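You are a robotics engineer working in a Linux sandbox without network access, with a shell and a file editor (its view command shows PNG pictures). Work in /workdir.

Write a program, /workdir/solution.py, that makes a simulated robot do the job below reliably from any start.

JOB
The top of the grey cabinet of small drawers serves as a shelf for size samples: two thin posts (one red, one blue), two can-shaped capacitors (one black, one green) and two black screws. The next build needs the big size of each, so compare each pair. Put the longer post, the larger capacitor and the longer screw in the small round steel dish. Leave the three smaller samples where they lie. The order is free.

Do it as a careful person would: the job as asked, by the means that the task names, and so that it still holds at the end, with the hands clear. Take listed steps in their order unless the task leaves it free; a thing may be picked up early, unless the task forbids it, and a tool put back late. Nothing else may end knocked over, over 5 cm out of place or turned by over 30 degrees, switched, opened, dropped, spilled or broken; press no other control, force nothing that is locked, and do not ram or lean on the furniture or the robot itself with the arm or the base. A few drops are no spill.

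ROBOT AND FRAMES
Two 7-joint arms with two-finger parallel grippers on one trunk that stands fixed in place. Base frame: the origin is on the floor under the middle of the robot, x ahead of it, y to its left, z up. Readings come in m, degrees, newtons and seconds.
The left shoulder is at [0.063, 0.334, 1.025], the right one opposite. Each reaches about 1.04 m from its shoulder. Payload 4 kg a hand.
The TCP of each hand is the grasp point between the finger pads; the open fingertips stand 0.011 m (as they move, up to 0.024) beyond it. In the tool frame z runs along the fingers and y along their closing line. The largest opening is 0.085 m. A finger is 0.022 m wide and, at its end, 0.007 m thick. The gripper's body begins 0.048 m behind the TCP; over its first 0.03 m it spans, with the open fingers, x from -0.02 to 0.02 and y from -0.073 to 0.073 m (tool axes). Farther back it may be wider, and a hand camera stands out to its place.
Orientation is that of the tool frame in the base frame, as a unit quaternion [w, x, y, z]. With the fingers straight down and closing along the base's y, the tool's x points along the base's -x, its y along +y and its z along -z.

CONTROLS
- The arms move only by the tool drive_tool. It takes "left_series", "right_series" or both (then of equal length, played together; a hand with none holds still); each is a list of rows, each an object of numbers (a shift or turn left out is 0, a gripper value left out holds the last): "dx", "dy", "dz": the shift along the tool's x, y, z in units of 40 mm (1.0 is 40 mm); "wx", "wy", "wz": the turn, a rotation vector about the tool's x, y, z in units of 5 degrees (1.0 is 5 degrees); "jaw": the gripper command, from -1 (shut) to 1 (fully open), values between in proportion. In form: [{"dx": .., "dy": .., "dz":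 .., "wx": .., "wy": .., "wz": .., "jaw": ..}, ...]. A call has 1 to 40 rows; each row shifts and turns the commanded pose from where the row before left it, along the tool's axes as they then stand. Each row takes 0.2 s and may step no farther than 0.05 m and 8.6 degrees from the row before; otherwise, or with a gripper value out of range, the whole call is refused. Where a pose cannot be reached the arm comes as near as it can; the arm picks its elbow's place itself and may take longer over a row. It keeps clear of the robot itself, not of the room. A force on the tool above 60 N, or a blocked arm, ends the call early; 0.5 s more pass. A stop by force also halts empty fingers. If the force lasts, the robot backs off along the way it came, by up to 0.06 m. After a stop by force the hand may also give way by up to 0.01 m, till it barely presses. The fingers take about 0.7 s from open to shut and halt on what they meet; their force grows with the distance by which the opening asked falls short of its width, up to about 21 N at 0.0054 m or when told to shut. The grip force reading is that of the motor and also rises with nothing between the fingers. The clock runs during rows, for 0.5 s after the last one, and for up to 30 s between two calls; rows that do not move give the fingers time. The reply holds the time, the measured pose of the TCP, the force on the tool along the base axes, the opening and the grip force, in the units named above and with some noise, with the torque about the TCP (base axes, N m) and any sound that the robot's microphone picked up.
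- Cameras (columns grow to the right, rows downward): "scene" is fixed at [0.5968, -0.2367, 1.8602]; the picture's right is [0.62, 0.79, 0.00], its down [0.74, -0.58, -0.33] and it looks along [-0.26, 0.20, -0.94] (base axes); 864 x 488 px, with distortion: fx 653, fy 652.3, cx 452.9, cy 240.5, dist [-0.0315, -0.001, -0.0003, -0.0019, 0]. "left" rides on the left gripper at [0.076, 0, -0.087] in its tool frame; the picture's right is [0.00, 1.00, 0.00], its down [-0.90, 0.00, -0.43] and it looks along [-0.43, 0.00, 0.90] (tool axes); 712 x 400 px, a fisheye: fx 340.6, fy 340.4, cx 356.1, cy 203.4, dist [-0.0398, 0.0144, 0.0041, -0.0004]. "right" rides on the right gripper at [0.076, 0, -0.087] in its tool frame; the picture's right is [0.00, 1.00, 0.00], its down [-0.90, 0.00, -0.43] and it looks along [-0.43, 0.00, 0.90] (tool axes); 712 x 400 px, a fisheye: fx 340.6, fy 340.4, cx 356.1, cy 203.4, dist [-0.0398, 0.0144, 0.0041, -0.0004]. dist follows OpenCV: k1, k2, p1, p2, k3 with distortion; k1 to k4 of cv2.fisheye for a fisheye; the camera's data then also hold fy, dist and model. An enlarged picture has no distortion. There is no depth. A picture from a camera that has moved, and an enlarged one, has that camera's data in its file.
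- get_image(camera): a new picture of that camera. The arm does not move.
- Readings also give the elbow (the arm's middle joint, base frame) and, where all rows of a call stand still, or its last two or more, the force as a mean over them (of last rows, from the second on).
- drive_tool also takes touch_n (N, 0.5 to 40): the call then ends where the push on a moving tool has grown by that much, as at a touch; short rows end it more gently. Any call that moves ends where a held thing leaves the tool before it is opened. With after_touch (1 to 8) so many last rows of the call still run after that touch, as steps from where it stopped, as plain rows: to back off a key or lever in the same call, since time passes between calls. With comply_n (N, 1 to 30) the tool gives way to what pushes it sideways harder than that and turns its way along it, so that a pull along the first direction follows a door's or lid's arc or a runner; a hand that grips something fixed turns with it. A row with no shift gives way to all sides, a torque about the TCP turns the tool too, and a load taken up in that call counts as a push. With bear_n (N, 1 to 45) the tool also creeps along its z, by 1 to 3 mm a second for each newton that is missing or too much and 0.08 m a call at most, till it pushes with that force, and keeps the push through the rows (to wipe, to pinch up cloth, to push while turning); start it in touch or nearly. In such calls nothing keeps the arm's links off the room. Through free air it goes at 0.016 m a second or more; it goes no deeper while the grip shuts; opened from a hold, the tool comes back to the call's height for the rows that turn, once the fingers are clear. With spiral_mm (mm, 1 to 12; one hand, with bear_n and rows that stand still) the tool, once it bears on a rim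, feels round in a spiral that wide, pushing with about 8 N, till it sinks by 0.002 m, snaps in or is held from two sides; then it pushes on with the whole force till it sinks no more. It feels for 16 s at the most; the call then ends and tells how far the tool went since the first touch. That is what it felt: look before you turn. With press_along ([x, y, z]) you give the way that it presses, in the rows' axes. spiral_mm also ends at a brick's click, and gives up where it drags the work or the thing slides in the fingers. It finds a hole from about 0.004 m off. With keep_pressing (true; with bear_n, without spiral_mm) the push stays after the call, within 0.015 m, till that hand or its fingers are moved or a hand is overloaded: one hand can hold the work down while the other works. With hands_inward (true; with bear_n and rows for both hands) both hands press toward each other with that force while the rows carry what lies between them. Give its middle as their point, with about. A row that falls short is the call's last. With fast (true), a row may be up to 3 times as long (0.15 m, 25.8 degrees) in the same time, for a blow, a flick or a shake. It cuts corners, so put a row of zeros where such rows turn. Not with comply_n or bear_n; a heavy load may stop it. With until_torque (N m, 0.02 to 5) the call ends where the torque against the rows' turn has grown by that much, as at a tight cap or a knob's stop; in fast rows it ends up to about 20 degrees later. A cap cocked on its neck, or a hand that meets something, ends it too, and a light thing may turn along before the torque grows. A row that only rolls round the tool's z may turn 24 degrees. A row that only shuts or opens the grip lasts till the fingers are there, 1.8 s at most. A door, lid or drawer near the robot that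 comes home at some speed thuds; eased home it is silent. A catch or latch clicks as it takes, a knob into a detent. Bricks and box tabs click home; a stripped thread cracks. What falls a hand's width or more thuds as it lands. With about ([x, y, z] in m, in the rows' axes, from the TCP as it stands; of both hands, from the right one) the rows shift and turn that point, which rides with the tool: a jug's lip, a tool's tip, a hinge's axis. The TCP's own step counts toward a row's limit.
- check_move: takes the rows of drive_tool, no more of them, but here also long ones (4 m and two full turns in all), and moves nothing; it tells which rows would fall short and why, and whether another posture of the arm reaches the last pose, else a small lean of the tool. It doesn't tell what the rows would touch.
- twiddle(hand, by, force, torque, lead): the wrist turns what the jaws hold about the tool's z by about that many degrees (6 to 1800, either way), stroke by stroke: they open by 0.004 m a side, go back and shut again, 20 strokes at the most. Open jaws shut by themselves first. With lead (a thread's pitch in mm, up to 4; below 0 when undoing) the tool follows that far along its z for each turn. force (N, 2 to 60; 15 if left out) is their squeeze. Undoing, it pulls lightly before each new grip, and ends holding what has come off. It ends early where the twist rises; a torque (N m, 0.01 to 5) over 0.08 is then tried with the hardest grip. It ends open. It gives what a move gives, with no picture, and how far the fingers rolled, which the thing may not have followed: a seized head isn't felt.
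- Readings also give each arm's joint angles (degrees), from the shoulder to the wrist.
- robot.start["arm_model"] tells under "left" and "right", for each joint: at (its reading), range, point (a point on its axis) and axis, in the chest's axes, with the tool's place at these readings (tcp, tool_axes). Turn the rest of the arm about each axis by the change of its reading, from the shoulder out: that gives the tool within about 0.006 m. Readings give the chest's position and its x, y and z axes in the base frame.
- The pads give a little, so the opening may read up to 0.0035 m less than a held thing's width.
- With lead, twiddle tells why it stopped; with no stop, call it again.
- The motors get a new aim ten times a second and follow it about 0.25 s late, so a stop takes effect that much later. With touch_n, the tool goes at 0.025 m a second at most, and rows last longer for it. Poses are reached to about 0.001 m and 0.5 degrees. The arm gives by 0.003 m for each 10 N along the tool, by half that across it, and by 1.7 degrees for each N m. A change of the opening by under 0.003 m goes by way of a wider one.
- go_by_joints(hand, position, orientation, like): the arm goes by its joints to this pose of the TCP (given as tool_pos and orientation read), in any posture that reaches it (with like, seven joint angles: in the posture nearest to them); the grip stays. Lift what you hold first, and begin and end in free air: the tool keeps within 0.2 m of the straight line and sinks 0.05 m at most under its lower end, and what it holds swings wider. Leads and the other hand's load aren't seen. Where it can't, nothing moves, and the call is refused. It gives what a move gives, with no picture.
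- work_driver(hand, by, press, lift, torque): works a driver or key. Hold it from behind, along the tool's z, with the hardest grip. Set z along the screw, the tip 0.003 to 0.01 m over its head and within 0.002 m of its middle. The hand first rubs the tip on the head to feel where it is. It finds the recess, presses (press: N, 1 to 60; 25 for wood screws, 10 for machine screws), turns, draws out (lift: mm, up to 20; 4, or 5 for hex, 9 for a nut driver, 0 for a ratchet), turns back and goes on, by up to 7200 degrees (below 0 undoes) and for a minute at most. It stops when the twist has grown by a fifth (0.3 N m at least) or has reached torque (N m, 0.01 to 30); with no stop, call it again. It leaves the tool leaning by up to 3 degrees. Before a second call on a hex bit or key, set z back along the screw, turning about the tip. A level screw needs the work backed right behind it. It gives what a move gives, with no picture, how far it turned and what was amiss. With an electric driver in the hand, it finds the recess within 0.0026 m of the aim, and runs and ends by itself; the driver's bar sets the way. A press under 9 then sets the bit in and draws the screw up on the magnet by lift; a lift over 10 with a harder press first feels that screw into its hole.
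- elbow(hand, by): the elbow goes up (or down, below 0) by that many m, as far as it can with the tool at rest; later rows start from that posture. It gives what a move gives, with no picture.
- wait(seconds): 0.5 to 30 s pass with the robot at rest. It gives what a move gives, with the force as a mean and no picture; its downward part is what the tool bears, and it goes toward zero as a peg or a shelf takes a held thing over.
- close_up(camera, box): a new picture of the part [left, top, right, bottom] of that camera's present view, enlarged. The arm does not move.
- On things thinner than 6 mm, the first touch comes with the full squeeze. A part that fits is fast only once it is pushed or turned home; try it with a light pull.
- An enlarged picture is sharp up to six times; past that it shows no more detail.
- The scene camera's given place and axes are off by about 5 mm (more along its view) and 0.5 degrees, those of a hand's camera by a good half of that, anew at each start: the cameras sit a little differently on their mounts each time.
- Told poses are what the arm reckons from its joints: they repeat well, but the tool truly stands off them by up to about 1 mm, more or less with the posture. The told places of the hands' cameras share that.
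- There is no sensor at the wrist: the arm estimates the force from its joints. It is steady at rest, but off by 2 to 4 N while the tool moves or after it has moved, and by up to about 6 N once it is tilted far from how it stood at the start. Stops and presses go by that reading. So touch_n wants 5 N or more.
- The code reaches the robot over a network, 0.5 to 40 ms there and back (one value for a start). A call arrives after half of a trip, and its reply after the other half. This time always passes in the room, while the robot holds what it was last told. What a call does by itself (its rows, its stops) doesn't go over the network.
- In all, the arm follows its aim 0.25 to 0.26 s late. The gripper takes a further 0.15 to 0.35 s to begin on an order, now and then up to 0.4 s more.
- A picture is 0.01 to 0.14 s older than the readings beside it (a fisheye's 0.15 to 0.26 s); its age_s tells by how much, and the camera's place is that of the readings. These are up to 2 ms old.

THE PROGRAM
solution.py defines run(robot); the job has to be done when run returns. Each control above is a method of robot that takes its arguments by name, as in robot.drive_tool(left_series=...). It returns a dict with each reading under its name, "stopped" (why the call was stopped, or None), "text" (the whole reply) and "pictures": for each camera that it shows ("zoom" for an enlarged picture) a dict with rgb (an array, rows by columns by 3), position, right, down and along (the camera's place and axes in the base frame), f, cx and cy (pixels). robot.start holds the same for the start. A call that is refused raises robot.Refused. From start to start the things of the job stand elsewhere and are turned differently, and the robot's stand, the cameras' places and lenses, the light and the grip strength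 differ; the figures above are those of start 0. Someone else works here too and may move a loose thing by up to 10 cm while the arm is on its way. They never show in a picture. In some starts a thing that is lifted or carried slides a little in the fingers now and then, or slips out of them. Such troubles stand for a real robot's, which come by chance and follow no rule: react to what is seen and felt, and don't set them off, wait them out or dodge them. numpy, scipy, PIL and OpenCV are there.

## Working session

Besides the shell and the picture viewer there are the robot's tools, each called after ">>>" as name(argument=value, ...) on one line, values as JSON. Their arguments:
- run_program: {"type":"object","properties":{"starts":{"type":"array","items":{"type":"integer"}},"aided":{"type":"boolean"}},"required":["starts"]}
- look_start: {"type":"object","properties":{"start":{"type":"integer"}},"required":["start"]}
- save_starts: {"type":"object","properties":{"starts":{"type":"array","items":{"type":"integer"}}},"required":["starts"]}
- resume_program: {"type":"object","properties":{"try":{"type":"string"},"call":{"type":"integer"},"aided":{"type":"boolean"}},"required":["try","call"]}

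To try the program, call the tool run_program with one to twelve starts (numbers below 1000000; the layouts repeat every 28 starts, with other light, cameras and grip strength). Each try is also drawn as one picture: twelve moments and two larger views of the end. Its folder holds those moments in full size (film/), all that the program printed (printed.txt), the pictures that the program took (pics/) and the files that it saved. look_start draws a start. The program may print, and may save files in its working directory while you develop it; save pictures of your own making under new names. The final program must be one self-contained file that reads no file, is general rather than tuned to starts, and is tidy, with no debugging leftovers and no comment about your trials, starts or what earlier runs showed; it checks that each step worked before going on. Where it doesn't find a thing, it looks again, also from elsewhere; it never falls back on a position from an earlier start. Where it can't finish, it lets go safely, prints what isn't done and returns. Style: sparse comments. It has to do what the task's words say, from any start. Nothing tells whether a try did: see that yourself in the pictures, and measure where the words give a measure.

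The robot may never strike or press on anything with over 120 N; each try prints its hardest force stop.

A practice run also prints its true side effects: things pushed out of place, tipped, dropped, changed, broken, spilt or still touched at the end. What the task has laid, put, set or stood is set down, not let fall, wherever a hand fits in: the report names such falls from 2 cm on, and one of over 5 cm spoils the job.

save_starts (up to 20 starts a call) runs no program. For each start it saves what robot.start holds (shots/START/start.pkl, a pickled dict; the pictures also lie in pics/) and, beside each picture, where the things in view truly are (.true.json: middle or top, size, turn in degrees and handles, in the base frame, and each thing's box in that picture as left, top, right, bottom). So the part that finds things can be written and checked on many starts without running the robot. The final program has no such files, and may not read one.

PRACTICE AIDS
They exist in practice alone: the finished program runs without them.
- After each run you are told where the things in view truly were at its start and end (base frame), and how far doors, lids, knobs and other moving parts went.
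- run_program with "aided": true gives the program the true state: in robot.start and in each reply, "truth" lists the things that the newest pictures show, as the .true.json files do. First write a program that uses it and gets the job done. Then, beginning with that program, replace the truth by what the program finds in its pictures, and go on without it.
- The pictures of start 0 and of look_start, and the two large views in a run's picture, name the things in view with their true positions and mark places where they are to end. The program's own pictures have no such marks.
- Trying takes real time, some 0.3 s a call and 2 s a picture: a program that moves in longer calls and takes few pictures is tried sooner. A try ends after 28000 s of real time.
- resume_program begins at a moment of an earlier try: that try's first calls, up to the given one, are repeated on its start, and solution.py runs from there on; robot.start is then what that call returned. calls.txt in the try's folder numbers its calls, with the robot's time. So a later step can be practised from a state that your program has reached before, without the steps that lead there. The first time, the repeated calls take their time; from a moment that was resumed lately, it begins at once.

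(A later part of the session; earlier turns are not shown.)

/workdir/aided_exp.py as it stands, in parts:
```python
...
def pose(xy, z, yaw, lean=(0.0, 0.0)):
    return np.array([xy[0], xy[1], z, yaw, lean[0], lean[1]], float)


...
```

```bash
cd /workdir && grep -v "^  look" runs/006_start1/log.txt | grep -v "^  [lr] t.* F \[[^]]*\]  $" | cut -c1-210
```

```text
survey_shelf [[0.4845, -0.1172, 1.0564]] True Shelf(xy=array([ 0.5185194 , -0.14771076]), half=array([0.0835, 0.198 ]), angle=np.float64(0.0), z=np.float64(1.0523874898388963)) red[0.5525, -0.0792]0.0205x0.0044
survey_dish True Dish(xy=array([0.53038551, 0.24182321]), radius=np.float64(0.03975366277848764), rim=np.float64(0.7674228714461109)) offsets [-0.00097101  0.00248493 -0.0005481 ] [0.0014417  0.00121124 0.00085
sight [left <post shelf [0.4909, -0.0308] -90> shelf [0.4927, -0.0277] 0.0700] -> view
plan [left <post shelf [0.4909, -0.0308] -90> arr] -> <grip [0.491, -0.0386, 1.057, -89.6121, -0.1692, 24.9994] w0.0060 gap0.0260 room0.0040>
sight [left <post shelf [0.4909, -0.0299] -90> shelf [0.4909, -0.0308] 0.0400] -> view
  l t43.4 at [0.491, -0.038, 1.053, -89.585, -0.09, 24.829] err [-0.2, 0.9, 18.4, 0.0, 0.1, -0.2] gap 0.026 F [-1.0, 2.0, 1.1] stopped in row 13 (left hand): the force on the tool changed by as much as was aske
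sight [left <post shelf [0.4908, -0.0297] -90> shelf [0.4909, -0.0299] 0.0400] -> view
pick <post shelf [0.4908, -0.0297] -90> -> True felt {'shelf': 1.0501}
see_dish True [0.53, 0.2423]
  l t57.4 at [0.518, 0.234, 0.758, -89.834, -0.118, 25.084] err [0.1, -0.1, 22.0, 0.2, -0.1, 0.1] gap 0.0052 F [-0.9, 1.2, -0.4] stopped in row 13 (left hand): the force on the tool changed by as much as was as
see_dish True [0.5306, 0.2438]
put_in_dish [<post dish [0.5186, 0.2452] -90> <grip [0.491, -0.0386, 1.057, -89.6121, -0.1692, 24.9994] w0.0060 gap0.0260 room0.0040>] -> None
see_dish True [0.5302, 0.2421]
sight [left <post dish [0.5176, 0.2391] 89> dish [0.5302, 0.2421] 0.0450] -> view
fetch [<post dish [0.5176, 0.2391] 89>] -> None
sight [left <screw shelf [0.4907, -0.2275] 90> shelf [0.4935, -0.2229] 0.0700] -> view
plan [left <screw shelf [0.4907, -0.2275] 90> arr] -> <grip [0.4907, -0.2354, 1.0547, -90.4621, 0.2016, 24.9992] w0.0030 gap0.0230 room0.0040>
sight [left <screw shelf [0.4917, -0.2254] 89> shelf [0.4907, -0.2275] 0.0400] -> view
  l t76.3 at [0.491, -0.236, 1.053, -90.913, 0.362, 24.984] err [-0.2, -0.5, 20.4, -0.5, 0.2, -0.0] gap 0.0227 F [0.2, 2.0, 0.7] stopped in row 9 (left hand): the force on the tool changed by as much as was ask
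sight [left <screw shelf [0.4913, -0.2249] 87> shelf [0.4917, -0.2254] 0.0400] -> view
  l t80.0 at [0.491, -0.236, 1.065, -90.83, 0.182, 25.162] err [-0.3, -0.2, -16.7, 0.2, -0.0, 0.0] gap 0.0 F [-0.9, 0.3, 0.7] stopped in row 3 (left hand): the held thing left the tool; the commanded pose is no
pick <screw shelf [0.4913, -0.2249] 87> -> False felt {'shelf': 1.0501, 'dish': 0.7542}
note_slip [left <screw shelf [0.4913, -0.2249] 87>] -> None
sight [left <screw shelf [0.4915, -0.227] -90> shelf [0.4913, -0.2249] 0.0700] -> view
plan [left <screw shelf [0.4915, -0.227] -90> arr] -> <grip [0.4915, -0.2348, 1.0547, -89.5478, -0.1973, 24.9992] w0.0030 gap0.0230 room0.0040>
sight [left <screw shelf [0.4923, -0.2253] 88> shelf [0.4915, -0.227] 0.0400] -> view
  l t90.0 at [0.492, -0.234, 1.053, -89.253, -0.326, 24.985] err [-0.1, 0.6, 20.5, 0.3, -0.1, -0.0] gap 0.0227 F [-0.4, 0.4, -0.4] stopped in row 9 (left hand): the force on the tool changed by as much as was a
sight [left <screw shelf [0.492, -0.2249] 88> shelf [0.4923, -0.2253] 0.0400] -> view
pick <screw shelf [0.492, -0.2249] 88> -> False felt {'shelf': 1.0501, 'dish': 0.7542}
note_slip [left <screw shelf [0.492, -0.2249] 88>] -> None
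sight [left <screw shelf [0.4934, -0.2272] -90> shelf [0.492, -0.2249] 0.0700] -> view
plan [left <screw shelf [0.4934, -0.2272] -90> arr] -> <grip [0.4934, -0.2351, 1.0547, -89.666, -0.1457, 24.9996] w0.0030 gap0.0230 room0.0040>
  l t102.4 at [0.494, -0.235, 1.053, -89.502, -0.189, 24.732] err [0.3, -0.3, 20.5, 0.2, -0.0, -0.3] gap 0.0227 F [-0.1, 1.3, 0.0] stopped in row 10 (left hand): the force on the tool changed by as much as was 
pick <screw shelf [0.4934, -0.2272] -90> -> True felt {'shelf': 1.0497, 'dish': 0.7542}
see_dish True [0.53, 0.2428]
  l t117.4 at [0.542, 0.234, 0.758, -89.834, 0.045, 25.084] err [0.4, -0.6, 21.5, 0.2, 0.0, 0.1] gap 0.0029 F [-0.4, 2.5, 0.0] stopped in row 13 (left hand): the force on the tool changed by as much as was aske
see_dish True [0.5303, 0.243]
put_in_dish [<screw dish [0.5423, 0.2445] -90> <grip [0.4934, -0.2351, 1.0547, -89.666, -0.1457, 24.9996] w0.0030 gap0.0230 room0.0040>] -> None
see_dish True [0.5302, 0.242]
sight [left <screw dish [0.5422, 0.2418] -90> dish [0.5302, 0.242] 0.0450] -> view
fetch [<screw dish [0.5422, 0.2418] -90>] -> None
sight [left <capacitor shelf [0.4916, -0.1248] -90> shelf [0.4935, -0.1193] 0.0700] -> view
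plan [left <capacitor shelf [0.4916, -0.1248] -90> arr] -> <grip [0.4916, -0.1327, 1.0544, -89.8814, -0.0517, 24.9999] w0.0101 gap0.0301 room0.0040>
sight [left <capacitor shelf [0.4911, -0.1222] 90> shelf [0.4916, -0.1248] 0.0400] -> view
  l t134.9 at [0.491, -0.133, 1.053, -89.917, -0.1, 25.066] err [0.0, 0.1, 20.7, -0.0, -0.0, 0.1] gap 0.03 F [-0.1, 1.7, 0.3] stopped in row 8 (left hand): the force on the tool changed by as much as was asked;
sight [left <capacitor shelf [0.4904, -0.1214] 87> shelf [0.4911, -0.1222] 0.0400] -> view
pick <capacitor shelf [0.4904, -0.1214] 87> -> True felt {'shelf': 1.0497, 'dish': 0.7542}
see_dish True [0.5304, 0.2427]
see_dish True [0.5304, 0.2426]
put_in_dish [<capacitor dish [0.5304, 0.2417] 87> <grip [0.4916, -0.1327, 1.0544, -89.8814, -0.0517, 24.9999] w0.0101 gap0.0301 room0.0040>] -> None
see_dish True [0.5304, 0.242]
sight [left <capacitor dish [0.529, 0.2395] 89> dish [0.5304, 0.242] 0.0450] -> view
fetch [<capacitor dish [0.529, 0.2395] 89>] -> None
see_dish True [0.5305, 0.242]
find_dish [] -> None
sight [left <post dish [0.5184, 0.2389] 88> dish [0.5305, 0.242] 0.0450] -> view
sight [left <screw dish [0.5425, 0.2414] 90> dish [0.5305, 0.242] 0.0450] -> view
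sight [left <capacitor dish [0.5285, 0.2388] 85> dish [0.5305, 0.242] 0.0450] -> view
missing [] -> []
cpu 12
```

>>> run_program(starts=[30,31,32,33,34,35])

```text
start 30: the program ran to its end; ended at 148 s after 95 calls; force stops 0; side effects: none; picture: runs/007_start30/film.png
truly, at the start (base frame, m): long standoff middle [0.491, 0.022, 1.053], turned -90.0 degrees; steel parts dish middle [0.441, 0.214, 0.759], turned -126.0 degrees; large capacitor middle [0.492, -0.071, 1.056], turned -90.0 degrees; long screw middle [0.491, -0.174, 1.053], turned -90.0 degrees; ferrite ring middle [0.46, -0.134, 0.983], turned -84.0 degrees; plug cover middle [0.46, -0.24, 0.985], turned -100.0 degrees; short screw middle [0.551, -0.223, 1.053], turned -90.0 degrees; small capacitor middle [0.551, -0.127, 1.054], turned -90.0 degrees; FERRITES drawer middle [0.514, -0.149, 0.999], slid to 0.0 (shut 0.0, open 0.125); PLUG CAPS drawer middle [0.514, -0.246, 0.999], slid to 0.0 (shut 0.0, open 0.125); SPACERS drawer middle [0.514, -0.052, 0.999], slid to 0.0 (shut 0.0, open 0.125); short standoff middle [0.551, -0.03, 1.053], turned -90.0 degrees; SKIDS drawer middle [0.514, 0.045, 0.999], slid to 0.0 (shut 0.0, open 0.125); WASHERS drawer middle [0.514, -0.149, 0.926], slid to 0.0 (shut 0.0, open 0.125); GROMMETS drawer middle [0.514, -0.246, 0.926], slid to 0.0 (shut 0.0, open 0.125); CAPS 1000 drawer middle [0.514, -0.052, 0.926], slid to 0.0 (shut 0.0, open 0.125)
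truly, at the end (base frame, m): long standoff middle [0.43, 0.213, 0.757], turned -90.0 degrees; steel parts dish middle [0.441, 0.214, 0.759], turned -126.0 degrees; large capacitor middle [0.442, 0.213, 0.76], turned -90.0 degrees; long screw middle [0.455, 0.214, 0.756], turned -87.0 degrees; plug cover middle [0.46, -0.24, 0.985], turned -100.0 degrees; PLUG CAPS drawer middle [0.514, -0.246, 0.999], slid to 0.0 (shut 0.0, open 0.125); short screw middle [0.551, -0.223, 1.053], turned -90.0 degrees; GROMMETS drawer middle [0.514, -0.246, 0.926], slid to 0.0 (shut 0.0, open 0.125); FERRITES drawer middle [0.514, -0.149, 0.999], slid to 0.0 (shut 0.0, open 0.125); ferrite ring middle [0.46, -0.134, 0.983], turned -84.0 degrees; small capacitor middle [0.551, -0.127, 1.054], turned -90.0 degrees; POSTS 35 drawer middle [0.514, -0.246, 0.853], slid to 0.0 (shut 0.0, open 0.125)
truly, parts that move: FERRITES drawer slides from 0 (shut) to 125 (open) mm: 0 at the start, 0 to 0 on the way, 0 at the end; PLUG CAPS drawer slides from 0 (shut) to 125 (open) mm: 0 at the start, 0 to 0 on the way, 0 at the end; SPACERS drawer slides from 0 (shut) to 125 (open) mm: 0 at the start, 0 to 0 on the way, 0 at the end; SKIDS drawer slides from 0 (shut) to 125 (open) mm: 0 at the start, 0 to 0 on the way, 0 at the end; WASHERS drawer slides from 0 (shut) to 125 (open) mm: 0 at the start, 0 to 0 on the way, 0 at the end; GROMMETS drawer slides from 0 (shut) to 125 (open) mm: 0 at the start, 0 to 0 on the way, 0 at the end; CAPS 1000 drawer slides from 0 (shut) to 125 (open) mm: 0 at the start, 0 to 0 on the way, 0 at the end; CAPS 470 drawer slides from 0 (shut) to 125 (open) mm: 0 at the start, 0 to 0 on the way, 0 at the end
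post: blue 38 mm against red 21 mm
screw: black 32 mm against black 11 mm
capacitor: green 22 mm against black 14 mm
the screw left the fingers
all three are in the dish

start 31: the program ran to its end; ended at 621 s after 339 calls; force stops 0; side effects: none; picture: runs/007_start31/film.png
truly, at the start (base frame, m): long standoff middle [0.441, -0.078, 1.053], turned -90.0 degrees; steel parts dish middle [0.383, 0.333, 0.759], turned -147.0 degrees; large capacitor middle [0.442, -0.171, 1.056], turned -90.0 degrees; long screw middle [0.441, -0.274, 1.053], turned -90.0 degrees; short standoff middle [0.501, -0.13, 1.053], turned -90.0 degrees; small capacitor middle [0.501, -0.227, 1.054], turned -90.0 degrees; SPACERS drawer middle [0.464, -0.152, 0.999], slid to 0.0 (shut 0.0, open 0.125); landing skid middle [0.41, -0.046, 0.984], turned -91.0 degrees; FERRITES drawer middle [0.464, -0.249, 0.999], slid to 0.0 (shut 0.0, open 0.125); SKIDS drawer middle [0.464, -0.055, 0.999], slid to 0.0 (shut 0.0, open 0.125); short screw middle [0.501, -0.323, 1.053], turned -90.0 degrees; PLUG CAPS drawer middle [0.464, -0.346, 0.999], slid to 0.0 (shut 0.0, open 0.125); CAPS 1000 drawer middle [0.464, -0.152, 0.926], slid to 0.0 (shut 0.0, open 0.125); CAPS 470 drawer middle [0.464, -0.055, 0.926], slid to 0.0 (shut 0.0, open 0.125); WASHERS drawer middle [0.464, -0.249, 0.926], slid to 0.0 (shut 0.0, open 0.125); small parts cabinet middle [0.47, -0.2, 0.9], turned -90.0 degrees
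truly, at the end (base frame, m): long standoff middle [0.372, 0.334, 0.757], turned -91.0 degrees; steel parts dish middle [0.383, 0.333, 0.759], turned -146.0 degrees; large capacitor middle [0.384, 0.333, 0.76], turned -91.0 degrees; long screw middle [0.42, 0.282, 0.752], turned -63.0 degrees; PLUG CAPS drawer middle [0.464, -0.346, 0.999], slid to 0.0 (shut 0.0, open 0.125); short screw middle [0.501, -0.323, 1.053], turned -90.0 degrees; GROMMETS drawer middle [0.464, -0.346, 0.926], slid to 0.0 (shut 0.0, open 0.125); FERRITES drawer middle [0.464, -0.249, 0.999], slid to 0.0 (shut 0.0, open 0.125); small capacitor middle [0.501, -0.227, 1.054], turned -90.0 degrees; WASHERS drawer middle [0.464, -0.249, 0.926], slid to 0.0 (shut 0.0, open 0.125); POSTS 35 drawer middle [0.464, -0.346, 0.853], slid to 0.0 (shut 0.0, open 0.125); SPACERS drawer middle [0.464, -0.152, 0.999], slid to 0.0 (shut 0.0, open 0.125); landing skid middle [0.41, -0.046, 0.984], turned -91.0 degrees; short standoff middle [0.501, -0.13, 1.053], turned -90.0 degrees; SKIDS drawer middle [0.464, -0.055, 0.999], slid to 0.0 (shut 0.0, open 0.125); small parts cabinet middle [0.47, -0.2, 0.9], turned -90.0 degrees
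truly, parts that move: SPACERS drawer slides from 0 (shut) to 125 (open) mm: 0 at the start, 0 to 0 on the way, 0 at the end; FERRITES drawer slides from 0 (shut) to 125 (open) mm: 0 at the start, 0 to 0 on the way, 0 at the end; SKIDS drawer slides from 0 (shut) to 125 (open) mm: 0 at the start, 0 to 0 on the way, 0 at the end; PLUG CAPS drawer slides from 0 (shut) to 125 (open) mm: 0 at the start, 0 to 0 on the way, 0 at the end; CAPS 1000 drawer slides from 0 (shut) to 125 (open) mm: 0 at the start, 0 to 0 on the way, 0 at the end; CAPS 470 drawer slides from 0 (shut) to 125 (open) mm: 0 at the start, 0 to 0 on the way, 0 at the end; WASHERS drawer slides from 0 (shut) to 125 (open) mm: 0 at the start, 0 to 0 on the way, 0 at the end; GROMMETS drawer slides from 0 (shut) to 125 (open) mm: 0 at the start, 0 to 0 on the way, 0 at the end
post: blue 37 mm against red 20 mm
screw: black 32 mm against black 11 mm
capacitor: green 22 mm against black 14 mm
the screw left the fingers
the screw left the fingers
the screw left the fingers
the screw left the fingers
the screw left the fingers
the screw left the fingers
the screw left the fingers
the screw left the fingers
the screw left the fingers
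the screw left the fingers
the screw left the fingers
the screw left the fingers
the screw left the fingers
the screw left the fingers
the screw could not be brought to the dish
the screw left the fingers
the screw left the fingers
the screw left the fingers
the screw left the fingers
the screw left the fingers
the screw left the fingers
the screw left the fingers
the screw left the fingers
the screw left the fingers
the screw could not be set down in the dish
not done: no bigger post, screw seen in the dish

start 32: the program ran to its end; ended at 253 s after 167 calls; force stops 0; side effects: none; picture: runs/007_start32/film.png
truly, at the start (base frame, m): long standoff middle [0.491, -0.078, 1.053], turned -90.0 degrees; steel parts dish middle [0.435, 0.135, 0.759], turned -30.0 degrees; large capacitor middle [0.492, -0.171, 1.056], turned -90.0 degrees; long screw middle [0.491, -0.274, 1.053], turned -90.0 degrees; small capacitor middle [0.551, -0.227, 1.054], turned -90.0 degrees; short standoff middle [0.551, -0.13, 1.053], turned -90.0 degrees; landing skid middle [0.46, -0.046, 0.984], turned -91.0 degrees; FERRITES drawer middle [0.514, -0.249, 0.999], slid to 0.0 (shut 0.0, open 0.125); SPACERS drawer middle [0.514, -0.152, 0.999], slid to 0.0 (shut 0.0, open 0.125); plug cover middle [0.46, -0.34, 0.985], turned -100.0 degrees; short screw middle [0.551, -0.323, 1.053], turned -90.0 degrees; SKIDS drawer middle [0.514, -0.055, 0.999], slid to 0.0 (shut 0.0, open 0.125); PLUG CAPS drawer middle [0.514, -0.346, 0.999], slid to 0.0 (shut 0.0, open 0.125); WASHERS drawer middle [0.514, -0.249, 0.926], slid to 0.0 (shut 0.0, open 0.125); CAPS 1000 drawer middle [0.514, -0.152, 0.926], slid to 0.0 (shut 0.0, open 0.125); CAPS 470 drawer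 middle [0.514, -0.055, 0.926], slid to 0.0 (shut 0.0, open 0.125)
truly, at the end (base frame, m): long standoff middle [0.414, 0.134, 0.757], turned 87.0 degrees; steel parts dish middle [0.433, 0.133, 0.759], turned -33.0 degrees; large capacitor middle [0.424, 0.117, 0.76], turned 99.0 degrees; long screw middle [0.448, 0.133, 0.756], turned -87.0 degrees; plug cover middle [0.46, -0.34, 0.985], turned -100.0 degrees; PLUG CAPS drawer middle [0.514, -0.346, 0.999], slid to 0.0 (shut 0.0, open 0.125); short screw middle [0.551, -0.323, 1.053], turned -90.0 degrees; GROMMETS drawer middle [0.514, -0.346, 0.926], slid to 0.0 (shut 0.0, open 0.125); FERRITES drawer middle [0.514, -0.249, 0.999], slid to 0.0 (shut 0.0, open 0.125); small capacitor middle [0.551, -0.227, 1.054], turned -90.0 degrees; WASHERS drawer middle [0.514, -0.249, 0.926], slid to 0.0 (shut 0.0, open 0.125); POSTS 35 drawer middle [0.514, -0.346, 0.853], slid to 0.0 (shut 0.0, open 0.125); SPACERS drawer middle [0.514, -0.152, 0.999], slid to 0.0 (shut 0.0, open 0.125); short standoff middle [0.551, -0.13, 1.053], turned -90.0 degrees; small parts cabinet middle [0.52, -0.2, 0.9], turned -90.0 degrees; POSTS 20 drawer middle [0.514, -0.249, 0.853], slid to 0.0 (shut 0.0, open 0.125)
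truly, parts that move: FERRITES drawer slides from 0 (shut) to 125 (open) mm: 0 at the start, 0 to 0 on the way, 0 at the end; SPACERS drawer slides from 0 (shut) to 125 (open) mm: 0 at the start, 0 to 0 on the way, 0 at the end; SKIDS drawer slides from 0 (shut) to 125 (open) mm: 0 at the start, 0 to 0 on the way, 0 at the end; PLUG CAPS drawer slides from 0 (shut) to 125 (open) mm: 0 at the start, 0 to 0 on the way, 0 at the end; WASHERS drawer slides from 0 (shut) to 125 (open) mm: 0 at the start, 0 to 0 on the way, 0 at the end; CAPS 1000 drawer slides from 0 (shut) to 125 (open) mm: 0 at the start, 0 to 0 on the way, 0 at the end; CAPS 470 drawer slides from 0 (shut) to 125 (open) mm: 0 at the start, 0 to 0 on the way, 0 at the end; GROMMETS drawer slides from 0 (shut) to 125 (open) mm: 0 at the start, 0 to 0 on the way, 0 at the end
post: blue 37 mm against red 21 mm
screw: black 33 mm against black 11 mm
capacitor: green 22 mm against black 14 mm
the post left the fingers
the screw left the fingers
the screw left the fingers
the screw left the fingers
the capacitor left the fingers
all three are in the dish

start 33: the program ran to its end; ended at 210 s after 133 calls; force stops 0; side effects: none; picture: runs/007_start33/film.png
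truly, at the start (base frame, m): long standoff middle [0.491, -0.028, 1.053], turned -90.0 degrees; steel parts dish middle [0.453, 0.249, 0.759], turned 174.0 degrees; large capacitor middle [0.492, -0.121, 1.056], turned -90.0 degrees; long screw middle [0.491, -0.224, 1.053], turned -90.0 degrees; ferrite ring middle [0.46, -0.184, 0.983], turned -84.0 degrees; small capacitor middle [0.551, -0.177, 1.054], turned -90.0 degrees; short standoff middle [0.551, -0.08, 1.053], turned -90.0 degrees; FERRITES drawer middle [0.514, -0.199, 0.999], slid to 0.0 (shut 0.0, open 0.125); SPACERS drawer middle [0.514, -0.102, 0.999], slid to 0.0 (shut 0.0, open 0.125); SKIDS drawer middle [0.514, -0.005, 0.999], slid to 0.0 (shut 0.0, open 0.125); short screw middle [0.551, -0.273, 1.053], turned -90.0 degrees; plug cover middle [0.46, -0.29, 0.985], turned -100.0 degrees; PLUG CAPS drawer middle [0.514, -0.296, 0.999], slid to 0.0 (shut 0.0, open 0.125); WASHERS drawer middle [0.514, -0.199, 0.926], slid to 0.0 (shut 0.0, open 0.125); CAPS 1000 drawer middle [0.514, -0.102, 0.926], slid to 0.0 (shut 0.0, open 0.125); CAPS 470 drawer middle [0.514, -0.005, 0.926], slid to 0.0 (shut 0.0, open 0.125)
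truly, at the end (base frame, m): long standoff middle [0.44, 0.248, 0.757], turned -90.0 degrees; steel parts dish middle [0.453, 0.249, 0.759], turned 175.0 degrees; large capacitor middle [0.455, 0.245, 0.765], turned -87.0 degrees; long screw middle [0.45, 0.248, 0.76], turned -174.0 degrees; plug cover middle [0.46, -0.29, 0.985], turned -100.0 degrees; PLUG CAPS drawer middle [0.514, -0.296, 0.999], slid to 0.0 (shut 0.0, open 0.125); short screw middle [0.551, -0.273, 1.053], turned -90.0 degrees; GROMMETS drawer middle [0.514, -0.296, 0.926], slid to 0.0 (shut 0.0, open 0.125); ferrite ring middle [0.46, -0.184, 0.983], turned -84.0 degrees; FERRITES drawer middle [0.514, -0.199, 0.999], slid to 0.0 (shut 0.0, open 0.125); small capacitor middle [0.551, -0.177, 1.054], turned -90.0 degrees; POSTS 35 drawer middle [0.514, -0.296, 0.853], slid to 0.0 (shut 0.0, open 0.125); WASHERS drawer middle [0.514, -0.199, 0.926], slid to 0.0 (shut 0.0, open 0.125)
truly, parts that move: FERRITES drawer slides from 0 (shut) to 125 (open) mm: 0 at the start, 0 to 0 on the way, 0 at the end; SPACERS drawer slides from 0 (shut) to 125 (open) mm: 0 at the start, 0 to 0 on the way, 0 at the end; SKIDS drawer slides from 0 (shut) to 125 (open) mm: 0 at the start, 0 to 0 on the way, 0 at the end; PLUG CAPS drawer slides from 0 (shut) to 125 (open) mm: 0 at the start, 0 to 0 on the way, 0 at the end; WASHERS drawer slides from 0 (shut) to 125 (open) mm: 0 at the start, 0 to 0 on the way, 0 at the end; CAPS 1000 drawer slides from 0 (shut) to 125 (open) mm: 0 at the start, 0 to 0 on the way, 0 at the end; CAPS 470 drawer slides from 0 (shut) to 125 (open) mm: 0 at the start, 0 to 0 on the way, 0 at the end; GROMMETS drawer slides from 0 (shut) to 125 (open) mm: 0 at the start, 0 to 0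 on the way, 0 at the end
post: blue 38 mm against red 21 mm
screw: black 33 mm against black 11 mm
capacitor: green 22 mm against black 14 mm
the screw left the fingers
the screw left the fingers
the screw left the fingers
the screw left the fingers
the screw left the fingers
all three are in the dish

start 34: the program ran to its end; ended at 136 s after 85 calls; force stops 0; side effects: none; picture: runs/007_start34/film.png
truly, at the start (base frame, m): long standoff middle [0.491, -0.028, 1.053], turned -90.0 degrees; steel parts dish middle [0.552, 0.172, 0.759], turned -87.0 degrees; large capacitor middle [0.492, -0.121, 1.056], turned -90.0 degrees; long screw middle [0.491, -0.224, 1.053], turned -90.0 degrees; ferrite ring middle [0.46, -0.184, 0.983], turned -84.0 degrees; small capacitor middle [0.551, -0.177, 1.054], turned -90.0 degrees; short standoff middle [0.551, -0.08, 1.053], turned -90.0 degrees; FERRITES drawer middle [0.514, -0.199, 0.999], slid to 0.0 (shut 0.0, open 0.125); SPACERS drawer middle [0.514, -0.102, 0.999], slid to 0.0 (shut 0.0, open 0.125); SKIDS drawer middle [0.514, -0.005, 0.999], slid to 0.0 (shut 0.0, open 0.125); plug cover middle [0.46, -0.29, 0.985], turned -100.0 degrees; PLUG CAPS drawer middle [0.514, -0.296, 0.999], slid to 0.0 (shut 0.0, open 0.125); WASHERS drawer middle [0.514, -0.199, 0.926], slid to 0.0 (shut 0.0, open 0.125); CAPS 1000 drawer middle [0.514, -0.102, 0.926], slid to 0.0 (shut 0.0, open 0.125); CAPS 470 drawer middle [0.514, -0.005, 0.926], slid to 0.0 (shut 0.0, open 0.125); small parts cabinet middle [0.52, -0.15, 0.9], turned -90.0 degrees
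truly, at the end (base frame, m): long standoff middle [0.542, 0.17, 0.757], turned -90.0 degrees; steel parts dish middle [0.553, 0.172, 0.759], turned -87.0 degrees; large capacitor middle [0.553, 0.173, 0.76], turned -90.0 degrees; long screw middle [0.565, 0.172, 0.757], turned -93.0 degrees; plug cover middle [0.46, -0.29, 0.985], turned -100.0 degrees; PLUG CAPS drawer middle [0.514, -0.296, 0.999], slid to 0.0 (shut 0.0, open 0.125); short screw middle [0.551, -0.273, 1.053], turned -90.0 degrees; GROMMETS drawer middle [0.514, -0.296, 0.926], slid to 0.0 (shut 0.0, open 0.125); ferrite ring middle [0.46, -0.184, 0.983], turned -84.0 degrees; FERRITES drawer middle [0.514, -0.199, 0.999], slid to 0.0 (shut 0.0, open 0.125); small capacitor middle [0.551, -0.177, 1.054], turned -90.0 degrees; POSTS 35 drawer middle [0.514, -0.296, 0.853], slid to 0.0 (shut 0.0, open 0.125); WASHERS drawer middle [0.514, -0.199, 0.926], slid to 0.0 (shut 0.0, open 0.125)
truly, parts that move: FERRITES drawer slides from 0 (shut) to 125 (open) mm: 0 at the start, 0 to 0 on the way, 0 at the end; SPACERS drawer slides from 0 (shut) to 125 (open) mm: 0 at the start, 0 to 0 on the way, 0 at the end; SKIDS drawer slides from 0 (shut) to 125 (open) mm: 0 at the start, 0 to 0 on the way, 0 at the end; PLUG CAPS drawer slides from 0 (shut) to 125 (open) mm: 0 at the start, 0 to 0 on the way, 0 at the end; WASHERS drawer slides from 0 (shut) to 125 (open) mm: 0 at the start, 0 to 0 on the way, 0 at the end; CAPS 1000 drawer slides from 0 (shut) to 125 (open) mm: 0 at the start, 0 to 0 on the way, 0 at the end; CAPS 470 drawer slides from 0 (shut) to 125 (open) mm: 0 at the start, 0 to 0 on the way, 0 at the end; GROMMETS drawer slides from 0 (shut) to 125 (open) mm: 0 at the start, 0 to 0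 on the way, 0 at the end
post: blue 37 mm against red 21 mm
screw: black 32 mm against black 11 mm
capacitor: green 22 mm against black 14 mm
all three are in the dish

start 35: the program ran to its end; ended at 207 s after 136 calls; force stops 0; side effects: none; picture: runs/007_start35/film.png
truly, at the start (base frame, m): long standoff middle [0.441, 0.022, 1.053], turned -90.0 degrees; steel parts dish middle [0.498, 0.313, 0.759], turned 120.0 degrees; large capacitor middle [0.442, -0.071, 1.056], turned -90.0 degrees; long screw middle [0.441, -0.174, 1.053], turned -90.0 degrees; small capacitor middle [0.501, -0.127, 1.054], turned -90.0 degrees; FERRITES drawer middle [0.464, -0.149, 0.999], slid to 0.0 (shut 0.0, open 0.125); plug cover middle [0.41, -0.24, 0.985], turned -100.0 degrees; short standoff middle [0.501, -0.03, 1.053], turned -90.0 degrees; PLUG CAPS drawer middle [0.464, -0.246, 0.999], slid to 0.0 (shut 0.0, open 0.125); SPACERS drawer middle [0.464, -0.052, 0.999], slid to 0.0 (shut 0.0, open 0.125); landing skid middle [0.41, 0.054, 0.984], turned -91.0 degrees; SKIDS drawer middle [0.464, 0.045, 0.999], slid to 0.0 (shut 0.0, open 0.125); WASHERS drawer middle [0.464, -0.149, 0.926], slid to 0.0 (shut 0.0, open 0.125); GROMMETS drawer middle [0.464, -0.246, 0.926], slid to 0.0 (shut 0.0, open 0.125); CAPS 1000 drawer middle [0.464, -0.052, 0.926], slid to 0.0 (shut 0.0, open 0.125); small parts cabinet middle [0.47, -0.1, 0.9], turned -90.0 degrees
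truly, at the end (base frame, m): long standoff middle [0.486, 0.312, 0.757], turned -90.0 degrees; steel parts dish middle [0.498, 0.313, 0.759], turned 120.0 degrees; large capacitor middle [0.499, 0.312, 0.76], turned -91.0 degrees; long screw middle [0.511, 0.312, 0.756], turned -89.0 degrees; PLUG CAPS drawer middle [0.464, -0.246, 0.999], slid to 0.0 (shut 0.0, open 0.125); short screw middle [0.501, -0.223, 1.053], turned -90.0 degrees; GROMMETS drawer middle [0.464, -0.246, 0.926], slid to 0.0 (shut 0.0, open 0.125); FERRITES drawer middle [0.464, -0.149, 0.999], slid to 0.0 (shut 0.0, open 0.125); small capacitor middle [0.501, -0.127, 1.054], turned -90.0 degrees; POSTS 35 drawer middle [0.464, -0.246, 0.853], slid to 0.0 (shut 0.0, open 0.125); WASHERS drawer middle [0.464, -0.149, 0.926], slid to 0.0 (shut 0.0, open 0.125)
truly, parts that move: FERRITES drawer slides from 0 (shut) to 125 (open) mm: 0 at the start, 0 to 0 on the way, 0 at the end; PLUG CAPS drawer slides from 0 (shut) to 125 (open) mm: 0 at the start, 0 to 0 on the way, 0 at the end; SPACERS drawer slides from 0 (shut) to 125 (open) mm: 0 at the start, 0 to 0 on the way, 0 at the end; SKIDS drawer slides from 0 (shut) to 125 (open) mm: 0 at the start, 0 to 0 on the way, 0 at the end; WASHERS drawer slides from 0 (shut) to 125 (open) mm: 0 at the start, 0 to 0 on the way, 0 at the end; GROMMETS drawer slides from 0 (shut) to 125 (open) mm: 0 at the start, 0 to 0 on the way, 0 at the end; CAPS 1000 drawer slides from 0 (shut) to 125 (open) mm: 0 at the start, 0 to 0 on the way, 0 at the end; CAPS 470 drawer slides from 0 (shut) to 125 (open) mm: 0 at the start, 0 to 0 on the way, 0 at the end
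post: blue 37 mm against red 21 mm
screw: black 33 mm against black 11 mm
capacitor: green 22 mm against black 14 mm
the screw left the fingers
the screw left the fingers
the screw left the fingers
the screw left the fingers
the screw left the fingers
all three are in the dish
```

```bash
cd /workdir && cat > brief.sh <<'EOF'
#!/bin/sh
# brief.sh RUN : the job-level lines of a log, and the moves that were stopped
grep -v "^  look" runs/$1/log.txt | grep -v "^  [lr] t.* F \[[^]]*\]  $" | sed 's/ (left hand)//; s/the force on the tool changed by as much.*/TOUCH/; s/; the commanded pose.*//' | cut -c1-${2:-170}
EOF
chmod +x brief.sh; grep -v "^  look" runs/007_start31/log.txt | sed 's/ (left hand)//; s/the force on the tool changed by as much.*/TOUCH/; s/; the commanded pose.*//' | cut -c1-200 | sed -n '36,110p'
```

```text
  l t70.6 at [0.441, -0.23, 1.101, -90.581, -0.118, 25.067] err [-2.5, -0.4, 1.2, -0.1, -0.3, 0.1] gap 0.0 F [-0.4, -0.3, 0.2]  
sight [left <screw shelf [0.4413, -0.2743] 90> shelf [0.4431, -0.2747] 0.0700] -> view
plan [left <screw shelf [0.4413, -0.2743] 90> arr] -> <grip [0.4413, -0.2821, 1.055, -90.3028, 0.1321, 24.9997] w0.0028 gap0.0228 room0.0040>
  l t73.6 at [0.441, -0.282, 1.08, -90.581, 0.127, 24.987] err [0.0, 0.5, -0.3, -0.3, -0.0, -0.0] gap 0.0229 F [-1.1, 0.9, 0.3]  
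sight [left <screw shelf [0.4417, -0.2752] 89> shelf [0.4413, -0.2743] 0.0400] -> view
  l t75.5 at [0.442, -0.282, 1.064, -90.083, -0.227, 24.908] err [0.2, 0.1, 1.0, 0.2, -0.4, -0.1] gap 0.0229 F [-0.2, 1.5, 0.9]  
  l t77.8 at [0.442, -0.282, 1.054, -90.083, 0.018, 25.145] err [0.4, -0.2, 20.9, 0.2, -0.1, 0.1] gap 0.0229 F [-0.2, 0.8, 0.5] stopped in row 9: TOUCH
sight [left <screw shelf [0.4415, -0.2757] 89> shelf [0.4417, -0.2752] 0.0400] -> view
  l t79.3 at [0.442, -0.282, 1.055, -90.083, 0.018, 25.145] err [0.0, -0.1, -0.0, 0.0, 0.0, 0.0] gap 0.0229 F [0.4, 1.0, -0.7]  
  l t80.6 at [0.442, -0.282, 1.057, -90.166, 0.037, 25.321] err  gap 0.0 F [0.2, 1.3, 2.9]  
  l t81.7 at [0.442, -0.283, 1.066, -90.083, -0.063, 25.225] err [0.6, -0.4, -16.3, 0.1, -0.1, -0.1] gap 0.0 F [2.4, 1.1, 1.3] stopped in row 3: the held thing left the tool
pick <screw shelf [0.4415, -0.2757] 89> -> False felt {'shelf': 1.0504, 'dish': 0.7549}
  l t83.4 at [0.442, -0.282, 1.095, -90.166, 0.036, 25.163] err [-0.2, 0.6, -0.3, -0.1, 0.1, -0.1] gap 0.0 F [0.0, 0.0, -0.3]  
note_slip [left <screw shelf [0.4415, -0.2757] 89>] -> None
  l t85.1 at [0.442, -0.231, 1.1, -90.166, 0.036, 25.163] err [-0.3, -0.0, 0.3, 0.3, -0.2, 0.2] gap 0.0 F [0.3, 0.4, 0.1]  
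sight [left <screw shelf [0.4419, -0.2739] -89> shelf [0.4415, -0.2757] 0.0700] -> view
plan [left <screw shelf [0.4419, -0.2739] -89> arr] -> <grip [0.4421, -0.2817, 1.055, -88.8534, -0.5003, 24.995] w0.0028 gap0.0228 room0.0040>
  l t88.1 at [0.442, -0.281, 1.08, -89.253, -0.406, 24.747] err [-0.2, 0.8, -0.3, -0.4, 0.1, -0.2] gap 0.0229 F [-0.8, -0.2, 0.5]  
sight [left <screw shelf [0.4424, -0.2752] 90> shelf [0.4419, -0.2739] 0.0400] -> view
  l t89.9 at [0.443, -0.282, 1.063, -88.671, -0.455, 25.158] err [0.3, -0.7, 0.4, 0.2, 0.0, 0.2] gap 0.0229 F [-0.8, 1.5, 1.2]  
  l t92.2 at [0.443, -0.283, 1.054, -88.671, -0.455, 25.158] err [0.2, -1.1, 21.0, 0.2, 0.0, 0.2] gap 0.0229 F [0.1, 0.7, 1.4] stopped in row 9: TOUCH
sight [left <screw shelf [0.4422, -0.2757] 90> shelf [0.4424, -0.2752] 0.0400] -> view
  l t93.6 at [0.442, -0.283, 1.055, -88.671, -0.455, 25.158] err [-0.2, -0.1, 0.2, 0.0, 0.0, 0.0] gap 0.0229 F [-0.1, 0.6, -0.1]  
  l t94.9 at [0.443, -0.283, 1.057, -88.838, -0.42, 25.317] err  gap 0.0 F [0.6, 1.6, 4.1]  
  l t96.0 at [0.443, -0.282, 1.064, -88.671, -0.457, 25.316] err [0.2, 0.5, -18.4, 0.2, -0.0, -0.0] gap 0.0 F [-0.3, 1.5, 0.0] stopped in row 3: the held thing left the tool
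pick <screw shelf [0.4422, -0.2757] 90> -> False felt {'shelf': 1.0504, 'dish': 0.7549}
  l t97.7 at [0.443, -0.282, 1.092, -88.671, -0.455, 25.158] err [0.1, 0.1, -1.5, 0.0, 0.0, -0.2] gap 0.0 F [1.3, 0.4, -1.6]  
note_slip [left <screw shelf [0.4422, -0.2757] 90>] -> None
  l t99.4 at [0.443, -0.23, 1.101, -90.581, 0.127, 25.145] err [0.0, 0.2, 1.0, -0.1, -0.1, 0.1] gap 0.0 F [-0.2, 2.3, 0.4]  
sight [left <screw shelf [0.4423, -0.2744] -88> shelf [0.4422, -0.2757] 0.0700] -> view
plan [left <screw shelf [0.4423, -0.2744] -88> arr] -> <grip [0.4426, -0.2822, 1.055, -87.7662, -0.9744, 24.981] w0.0028 gap0.0228 room0.0040>
  l t102.5 at [0.442, -0.282, 1.079, -87.841, -0.881, 25.067] err [-0.2, 0.2, -0.7, -0.1, 0.1, 0.1] gap 0.0229 F [-0.2, 0.5, 0.3]  
  l t104.0 at [0.443, -0.283, 1.063, -87.841, -0.884, 25.226] err [0.4, -0.4, 0.3, -0.1, 0.1, 0.2] gap 0.0229 F [0.0, -0.4, 1.6]  
  l t106.3 at [0.443, -0.283, 1.054, -87.841, -1.124, 24.984] err [-0.0, -0.3, 20.9, -0.1, -0.1, 0.0] gap 0.0229 F [0.0, 1.4, 0.7] stopped in row 9: TOUCH
  l t107.4 at [0.442, -0.282, 1.055, -87.844, -0.627, 24.642] err [-0.2, 0.0, -0.1, -0.0, 0.5, -0.3] gap 0.0229 F [0.5, 1.0, 0.1]  
  l t108.9 at [0.443, -0.282, 1.057, -87.844, -0.627, 24.642] err  gap 0.0 F [0.9, 0.4, 1.8] stopped in row 1: the held thing left the tool
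  l t110.4 at [0.443, -0.281, 1.081, -87.844, -0.627, 24.642] err [0.0, 0.6, -0.7, -0.0, 0.0, 0.0] gap 0.0 F [-0.8, 0.7, 0.7]  
pick <screw shelf [0.4423, -0.2744] -88> -> False felt {'shelf': 1.0504, 'dish': 0.7549}
note_slip [left <screw shelf [0.4423, -0.2744] -88>] -> None
  l t112.2 at [0.443, -0.23, 1.1, -90.498, 0.273, 25.32] err [0.0, -0.7, 0.4, 0.0, 0.1, 0.3] gap 0.0 F [0.2, 2.0, -0.7]  
sight [left <screw shelf [0.4459, -0.2741] -90> shelf [0.4423, -0.2744] 0.0700] -> view
plan [left <screw shelf [0.4459, -0.2741] -90> arr] -> <grip [0.4459, -0.2819, 1.055, -89.8744, -0.0548, 24.9999] w0.0028 gap0.0228 room0.0040>
  l t114.9 at [0.446, -0.281, 1.08, -89.917, -0.263, 24.908] err [-0.2, 0.4, -0.1, -0.0, -0.2, -0.1] gap 0.0229 F [-0.2, 1.4, 0.3]  
  l t116.5 at [0.447, -0.282, 1.063, -89.917, -0.263, 24.908] err [0.6, -0.1, 0.2, -0.0, -0.2, -0.1] gap 0.0229 F [-1.0, 0.9, 1.0]  
  l t118.7 at [0.446, -0.282, 1.054, -89.751, -0.054, 24.987] err [0.6, -0.5, 20.7, 0.1, 0.0, -0.0] gap 0.0229 F [-0.1, 1.5, 0.7] stopped in row 9: TOUCH
  l t119.9 at [0.446, -0.282, 1.055, -89.917, -0.018, 24.987] err [-0.1, -0.0, 0.3, -0.2, 0.0, 0.0] gap 0.0229 F [-0.1, 1.7, -0.7]  
  l t121.2 at [0.446, -0.282, 1.057, -89.917, -0.181, 24.987] err  gap 0.0 F [-0.2, 1.2, 2.1]  
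  l t122.7 at [0.446, -0.282, 1.08, -89.917, -0.018, 24.987] err [-0.2, 0.4, -2.3, -0.0, 0.2, 0.0] gap 0.0 F [-1.1, 2.5, -0.4]  
pick <screw shelf [0.4459, -0.2741] -90> -> False felt {'shelf': 1.0504, 'dish': 0.7549}
note_slip [left <screw shelf [0.4459, -0.2741] -90>] -> None
  l t124.5 at [0.446, -0.229, 1.1, -90.166, 0.2, 25.321] err [-0.2, 0.4, 0.1, 0.3, -0.0, 0.3] gap 0.0 F [-0.6, 1.4, -0.3]  
sight [left <screw shelf [0.4482, -0.2745] 88> shelf [0.4459, -0.2741] 0.0700] -> view
plan [left <screw shelf [0.4482, -0.2745] 88> arr] -> <grip [0.4479, -0.2823, 1.055, -91.9767, 0.8623, 24.9851] w0.0028 gap0.0228 room0.0040>
  l t127.5 at [0.448, -0.282, 1.08, -92.074, 0.939, 24.812] err [-0.2, -0.0, -0.3, -0.1, 0.1, -0.2] gap 0.0229 F [-0.9, 0.4, -0.4]  
  l t129.0 at [0.448, -0.283, 1.063, -92.074, 0.939, 24.812] err [-0.1, -0.4, 0.3, -0.1, 0.1, -0.2] gap 0.0229 F [0.0, -0.3, -0.5]  
  l t131.2 at [0.448, -0.282, 1.054, -92.074, 0.936, 24.654] err [0.2, 0.0, 20.7, -0.1, 0.1, -0.3] gap 0.0229 F [-0.2, 1.4, 1.4] stopped in row 8: TOUCH
  l t132.4 at [0.448, -0.282, 1.055, -92.074, 0.939, 24.812] err [-0.0, -0.2, 0.2, 0.0, 0.0, 0.2] gap 0.0229 F [-0.7, 1.0, 0.9]  
  l t133.9 at [0.448, -0.282, 1.057, -92.074, 0.859, 24.893] err  gap 0.0 F [-0.1, 1.3, 2.4]  
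  l t135.5 at [0.448, -0.283, 1.079, -92.074, 0.939, 24.812] err [-0.3, -0.5, -3.0, -0.0, 0.1, -0.1] gap 0.0 F [0.1, 0.7, -0.9]  
pick <screw shelf [0.4482, -0.2745] 88> -> False felt {'shelf': 1.0504, 'dish': 0.7549}
note_slip [left <screw shelf [0.4482, -0.2745] 88>] -> None
  l t137.2 at [0.449, -0.229, 1.1, -90.332, 0.236, 25.162] err [0.1, 0.3, 0.4, 0.2, 0.0, 0.2] gap 0.0 F [1.4, 0.5, -0.8]  
sight [left <screw shelf [0.4501, -0.2747] 87> shelf [0.4482, -0.2745] 0.0700] -> view
plan [left <screw shelf [0.4501, -0.2747] 87> arr] -> <grip [0.4497, -0.2825, 1.055, -93.3647, 1.4673, 24.9569] w0.0028 gap0.0228 room0.0040>
  l t140.0 at [0.45, -0.282, 1.08, -93.155, 1.341, 24.968] err [0.3, 0.4, 0.2, 0.2, -0.1, 0.0] gap 0.0229 F [-0.7, 0.5, 0.0]  
  l t141.5 at [0.449, -0.283, 1.063, -93.652, 1.45, 24.959] err [-0.5, -0.9, 0.4, -0.3, -0.0, 0.0] gap 0.0229 F [0.3, 1.1, 0.0]  
  l t143.9 at [0.45, -0.283, 1.054, -93.652, 1.613, 24.953] err [0.2, -0.5, 20.8, -0.3, 0.1, -0.0] gap 0.0229 F [1.9, 1.2, 0.7] stopped in row 9: TOUCH
  l t145.1 at [0.45, -0.283, 1.055, -93.652, 1.45, 24.959] err [-0.1, 0.1, 0.3, 0.0, -0.2, 0.0] gap 0.0229 F [1.4, -0.4, -0.9]  
  l t146.4 at [0.45, -0.283, 1.055, -93.652, 1.45, 24.959] err  gap 0.0027 F [1.3, -0.2, -1.1]  
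  l t147.9 at [0.449, -0.283, 1.079, -93.652, 1.613, 24.953] err [-0.5, 0.1, -0.7, 0.0, 0.2, -0.0] gap 0.0027 F [1.0, 0.3, -0.7]  
pick <screw shelf [0.4501, -0.2747] 87> -> True felt {'shelf': 1.0502, 'dish': 0.7549}
  l t151.6 at [0.459, 0.136, 0.959, -90.498, 0.599, 25.002] err [3.3, -23.1, 165.8, 0.0, 0.4, 0.0] gap 0.0 F [1.3, 1.3, -0.1] stopped in row 16: the held thing left the tool
put_in_dish [<screw shelf [0.4501, -0.2747] 87> <grip [0.4497, -0.2825, 1.055, -93.3647, 1.4673, 24.9569] w0.0028 gap0.0228 room0.0040>] -> None
note_slip [left <screw bench [0.4586, 0.1459] 87>] -> None
  l t154.0 at [0.459, 0.19, 0.848, -90.664, 0.309, 25.161] err [-0.1, -1.4, 1.9, -0.2, 0.1, 0.2] gap 0.0 F [-0.4, 1.6, -0.1]  
```

```bash
cd /workdir && for s in 30 31 32 33 34 35; do echo "== $s"; grep -v "^  look" runs/007_start$s/log.txt | awk '
/^plan/ {name=$3; place=$4}
/^  [lr] t/ { match($0, /at \[[^]]*\]/); at=substr($0,RSTART+4,RLENGTH-5); split(at,a,", "); match($0,/gap [0-9.]*/); g=substr($0,RSTART+4,RLENGTH-4);
  if ($0 ~ /err  gap/ && g+0 < pg+0) {printf "%s %s close z %s->%s gap %s lean %s\n", name, place, pz, a[3], g, a[6]}
  else if ($0 ~ /held thing left/ && pg+0>0) {printf "    LOST at %s %s %s\n", a[1],a[2],a[3]}
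  pz=a[3]; pg=g }' ; done; sed -n 1,200p aided_exp.py | grep -n -i "touch\|0.0007\|0.001\|bear" | head -20
```

```text
== 30
<post shelf close z 1.055->1.055 gap 0.0052 lean 25.161
<screw shelf close z 1.055->1.057 gap 0.0 lean 25.082
<screw shelf close z 1.055->1.055 gap 0.0028 lean 25.157
<capacitor shelf close z 1.055->1.055 gap 0.012 lean 25.084
== 31
<post shelf close z 1.055->1.055 gap 0.0053 lean 24.987
<screw shelf close z 1.055->1.057 gap 0.0 lean 25.321
<screw shelf close z 1.055->1.057 gap 0.0 lean 25.317
<screw shelf close z 1.055->1.057 gap 0.0 lean 24.642
<screw shelf close z 1.055->1.057 gap 0.0 lean 24.987
<screw shelf close z 1.055->1.057 gap 0.0 lean 24.893
<screw shelf close z 1.055->1.055 gap 0.0027 lean 24.959
    LOST at 0.459 0.136 0.959
<screw bench close z 0.755->0.757 gap 0.0 lean 5.823
<screw bench close z 0.755->0.757 gap 0.0 lean 5.334
<screw bench close z 0.755->0.757 gap 0.0 lean 4.679
<screw bench close z 0.755->0.757 gap 0.0 lean 4.075
<screw bench close z 0.755->0.757 gap 0.0 lean 5.782
<screw bench close z 0.755->0.757 gap 0.0 lean 5.409
<screw bench close z 0.755->0.757 gap 0.0 lean 6.236
<screw bench close z 0.755->0.757 gap 0.0 lean 6.25
<capacitor shelf close z 1.055->1.055 gap 0.012 lean 25.145
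<screw bench close z 0.755->0.757 gap 0.0 lean 4.611
<screw bench close z 0.755->0.757 gap 0.0 lean 5.426
<screw bench close z 0.755->0.757 gap 0.0 lean 4.346
<screw bench close z 0.755->0.757 gap 0.0 lean 3.579
<screw bench close z 0.755->0.754 gap 0.0 lean 2.763
<screw bench close z 0.755->0.757 gap 0.0 lean -1.363
<screw bench close z 0.755->0.757 gap 0.0 lean -1.725
<screw bench close z 0.755->0.757 gap 0.0 lean -2.839
<screw bench close z 0.755->0.755 gap 0.0023 lean -3.491
    LOST at 0.416 0.266 0.802
<screw bench close z 0.755->0.755 gap 0.0027 lean 22.429
== 32
<post shelf close z 1.055->1.055 gap 0.0053 lean 24.986
    LOST at 0.5 0.137 1.055
<post bench close z 0.755->0.755 gap 0.0053 lean 25.321
<screw shelf close z 1.057->1.059 gap 0.0 lean 35.126
<screw shelf close z 1.057->1.057 gap 0.0029 lean 35.024
    LOST at 0.514 0.089 1.07
<screw shelf close z 1.056->1.058 gap 0.0 lean 25.043
<screw shelf close z 1.055->1.055 gap 0.0029 lean 24.893
<capacitor shelf close z 1.055->1.055 gap 0.012 lean 24.75
    LOST at 0.433 0.119 0.801
== 33
<post shelf close z 1.055->1.055 gap 0.0053 lean 24.908
<screw shelf close z 1.055->1.058 gap 0.0 lean 25.238
<screw shelf close z 1.055->1.057 gap 0.0 lean 24.987
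<screw shelf close z 1.055->1.057 gap 0.0 lean 25.017
<screw shelf close z 1.055->1.057 gap 0.0 lean 24.925
<screw shelf close z 1.055->1.055 gap 0.0026 lean 24.829
    LOST at 0.545 0.176 1.026
<screw bench close z 0.751->0.751 gap 0.0327 lean 4.319
<capacitor shelf close z 1.055->1.056 gap 0.0119 lean 25.005
== 34
<post shelf close z 1.055->1.055 gap 0.0051 lean 24.908
<screw shelf close z 1.055->1.055 gap 0.0029 lean 24.987
<capacitor shelf close z 1.055->1.055 gap 0.0122 lean 25.066
== 35
<post shelf close z 1.055->1.055 gap 0.005 lean 25.066
<screw shelf close z 1.056->1.058 gap 0.0 lean 25.004
<screw shelf close z 1.056->1.057 gap 0.0 lean 25.321
<screw shelf close z 1.055->1.057 gap 0.0 lean 24.82
<screw shelf close z 1.056->1.057 gap 0.0 lean 24.978
<screw shelf close z 1.056->1.058 gap 0.0 lean 25.289
<screw shelf close z 1.056->1.056 gap 0.0029 lean 25.137
<capacitor shelf close z 1.055->1.056 gap 0.0119 lean 25.066
179:            L.move(raised(g, -0.005), step=0.002, touch_n=5)
200:            L.move(corner(d[:2] + [lane, 0], 0.748 if lane else 0.76, -90, lean), step=0.003, touch_n=5)
```

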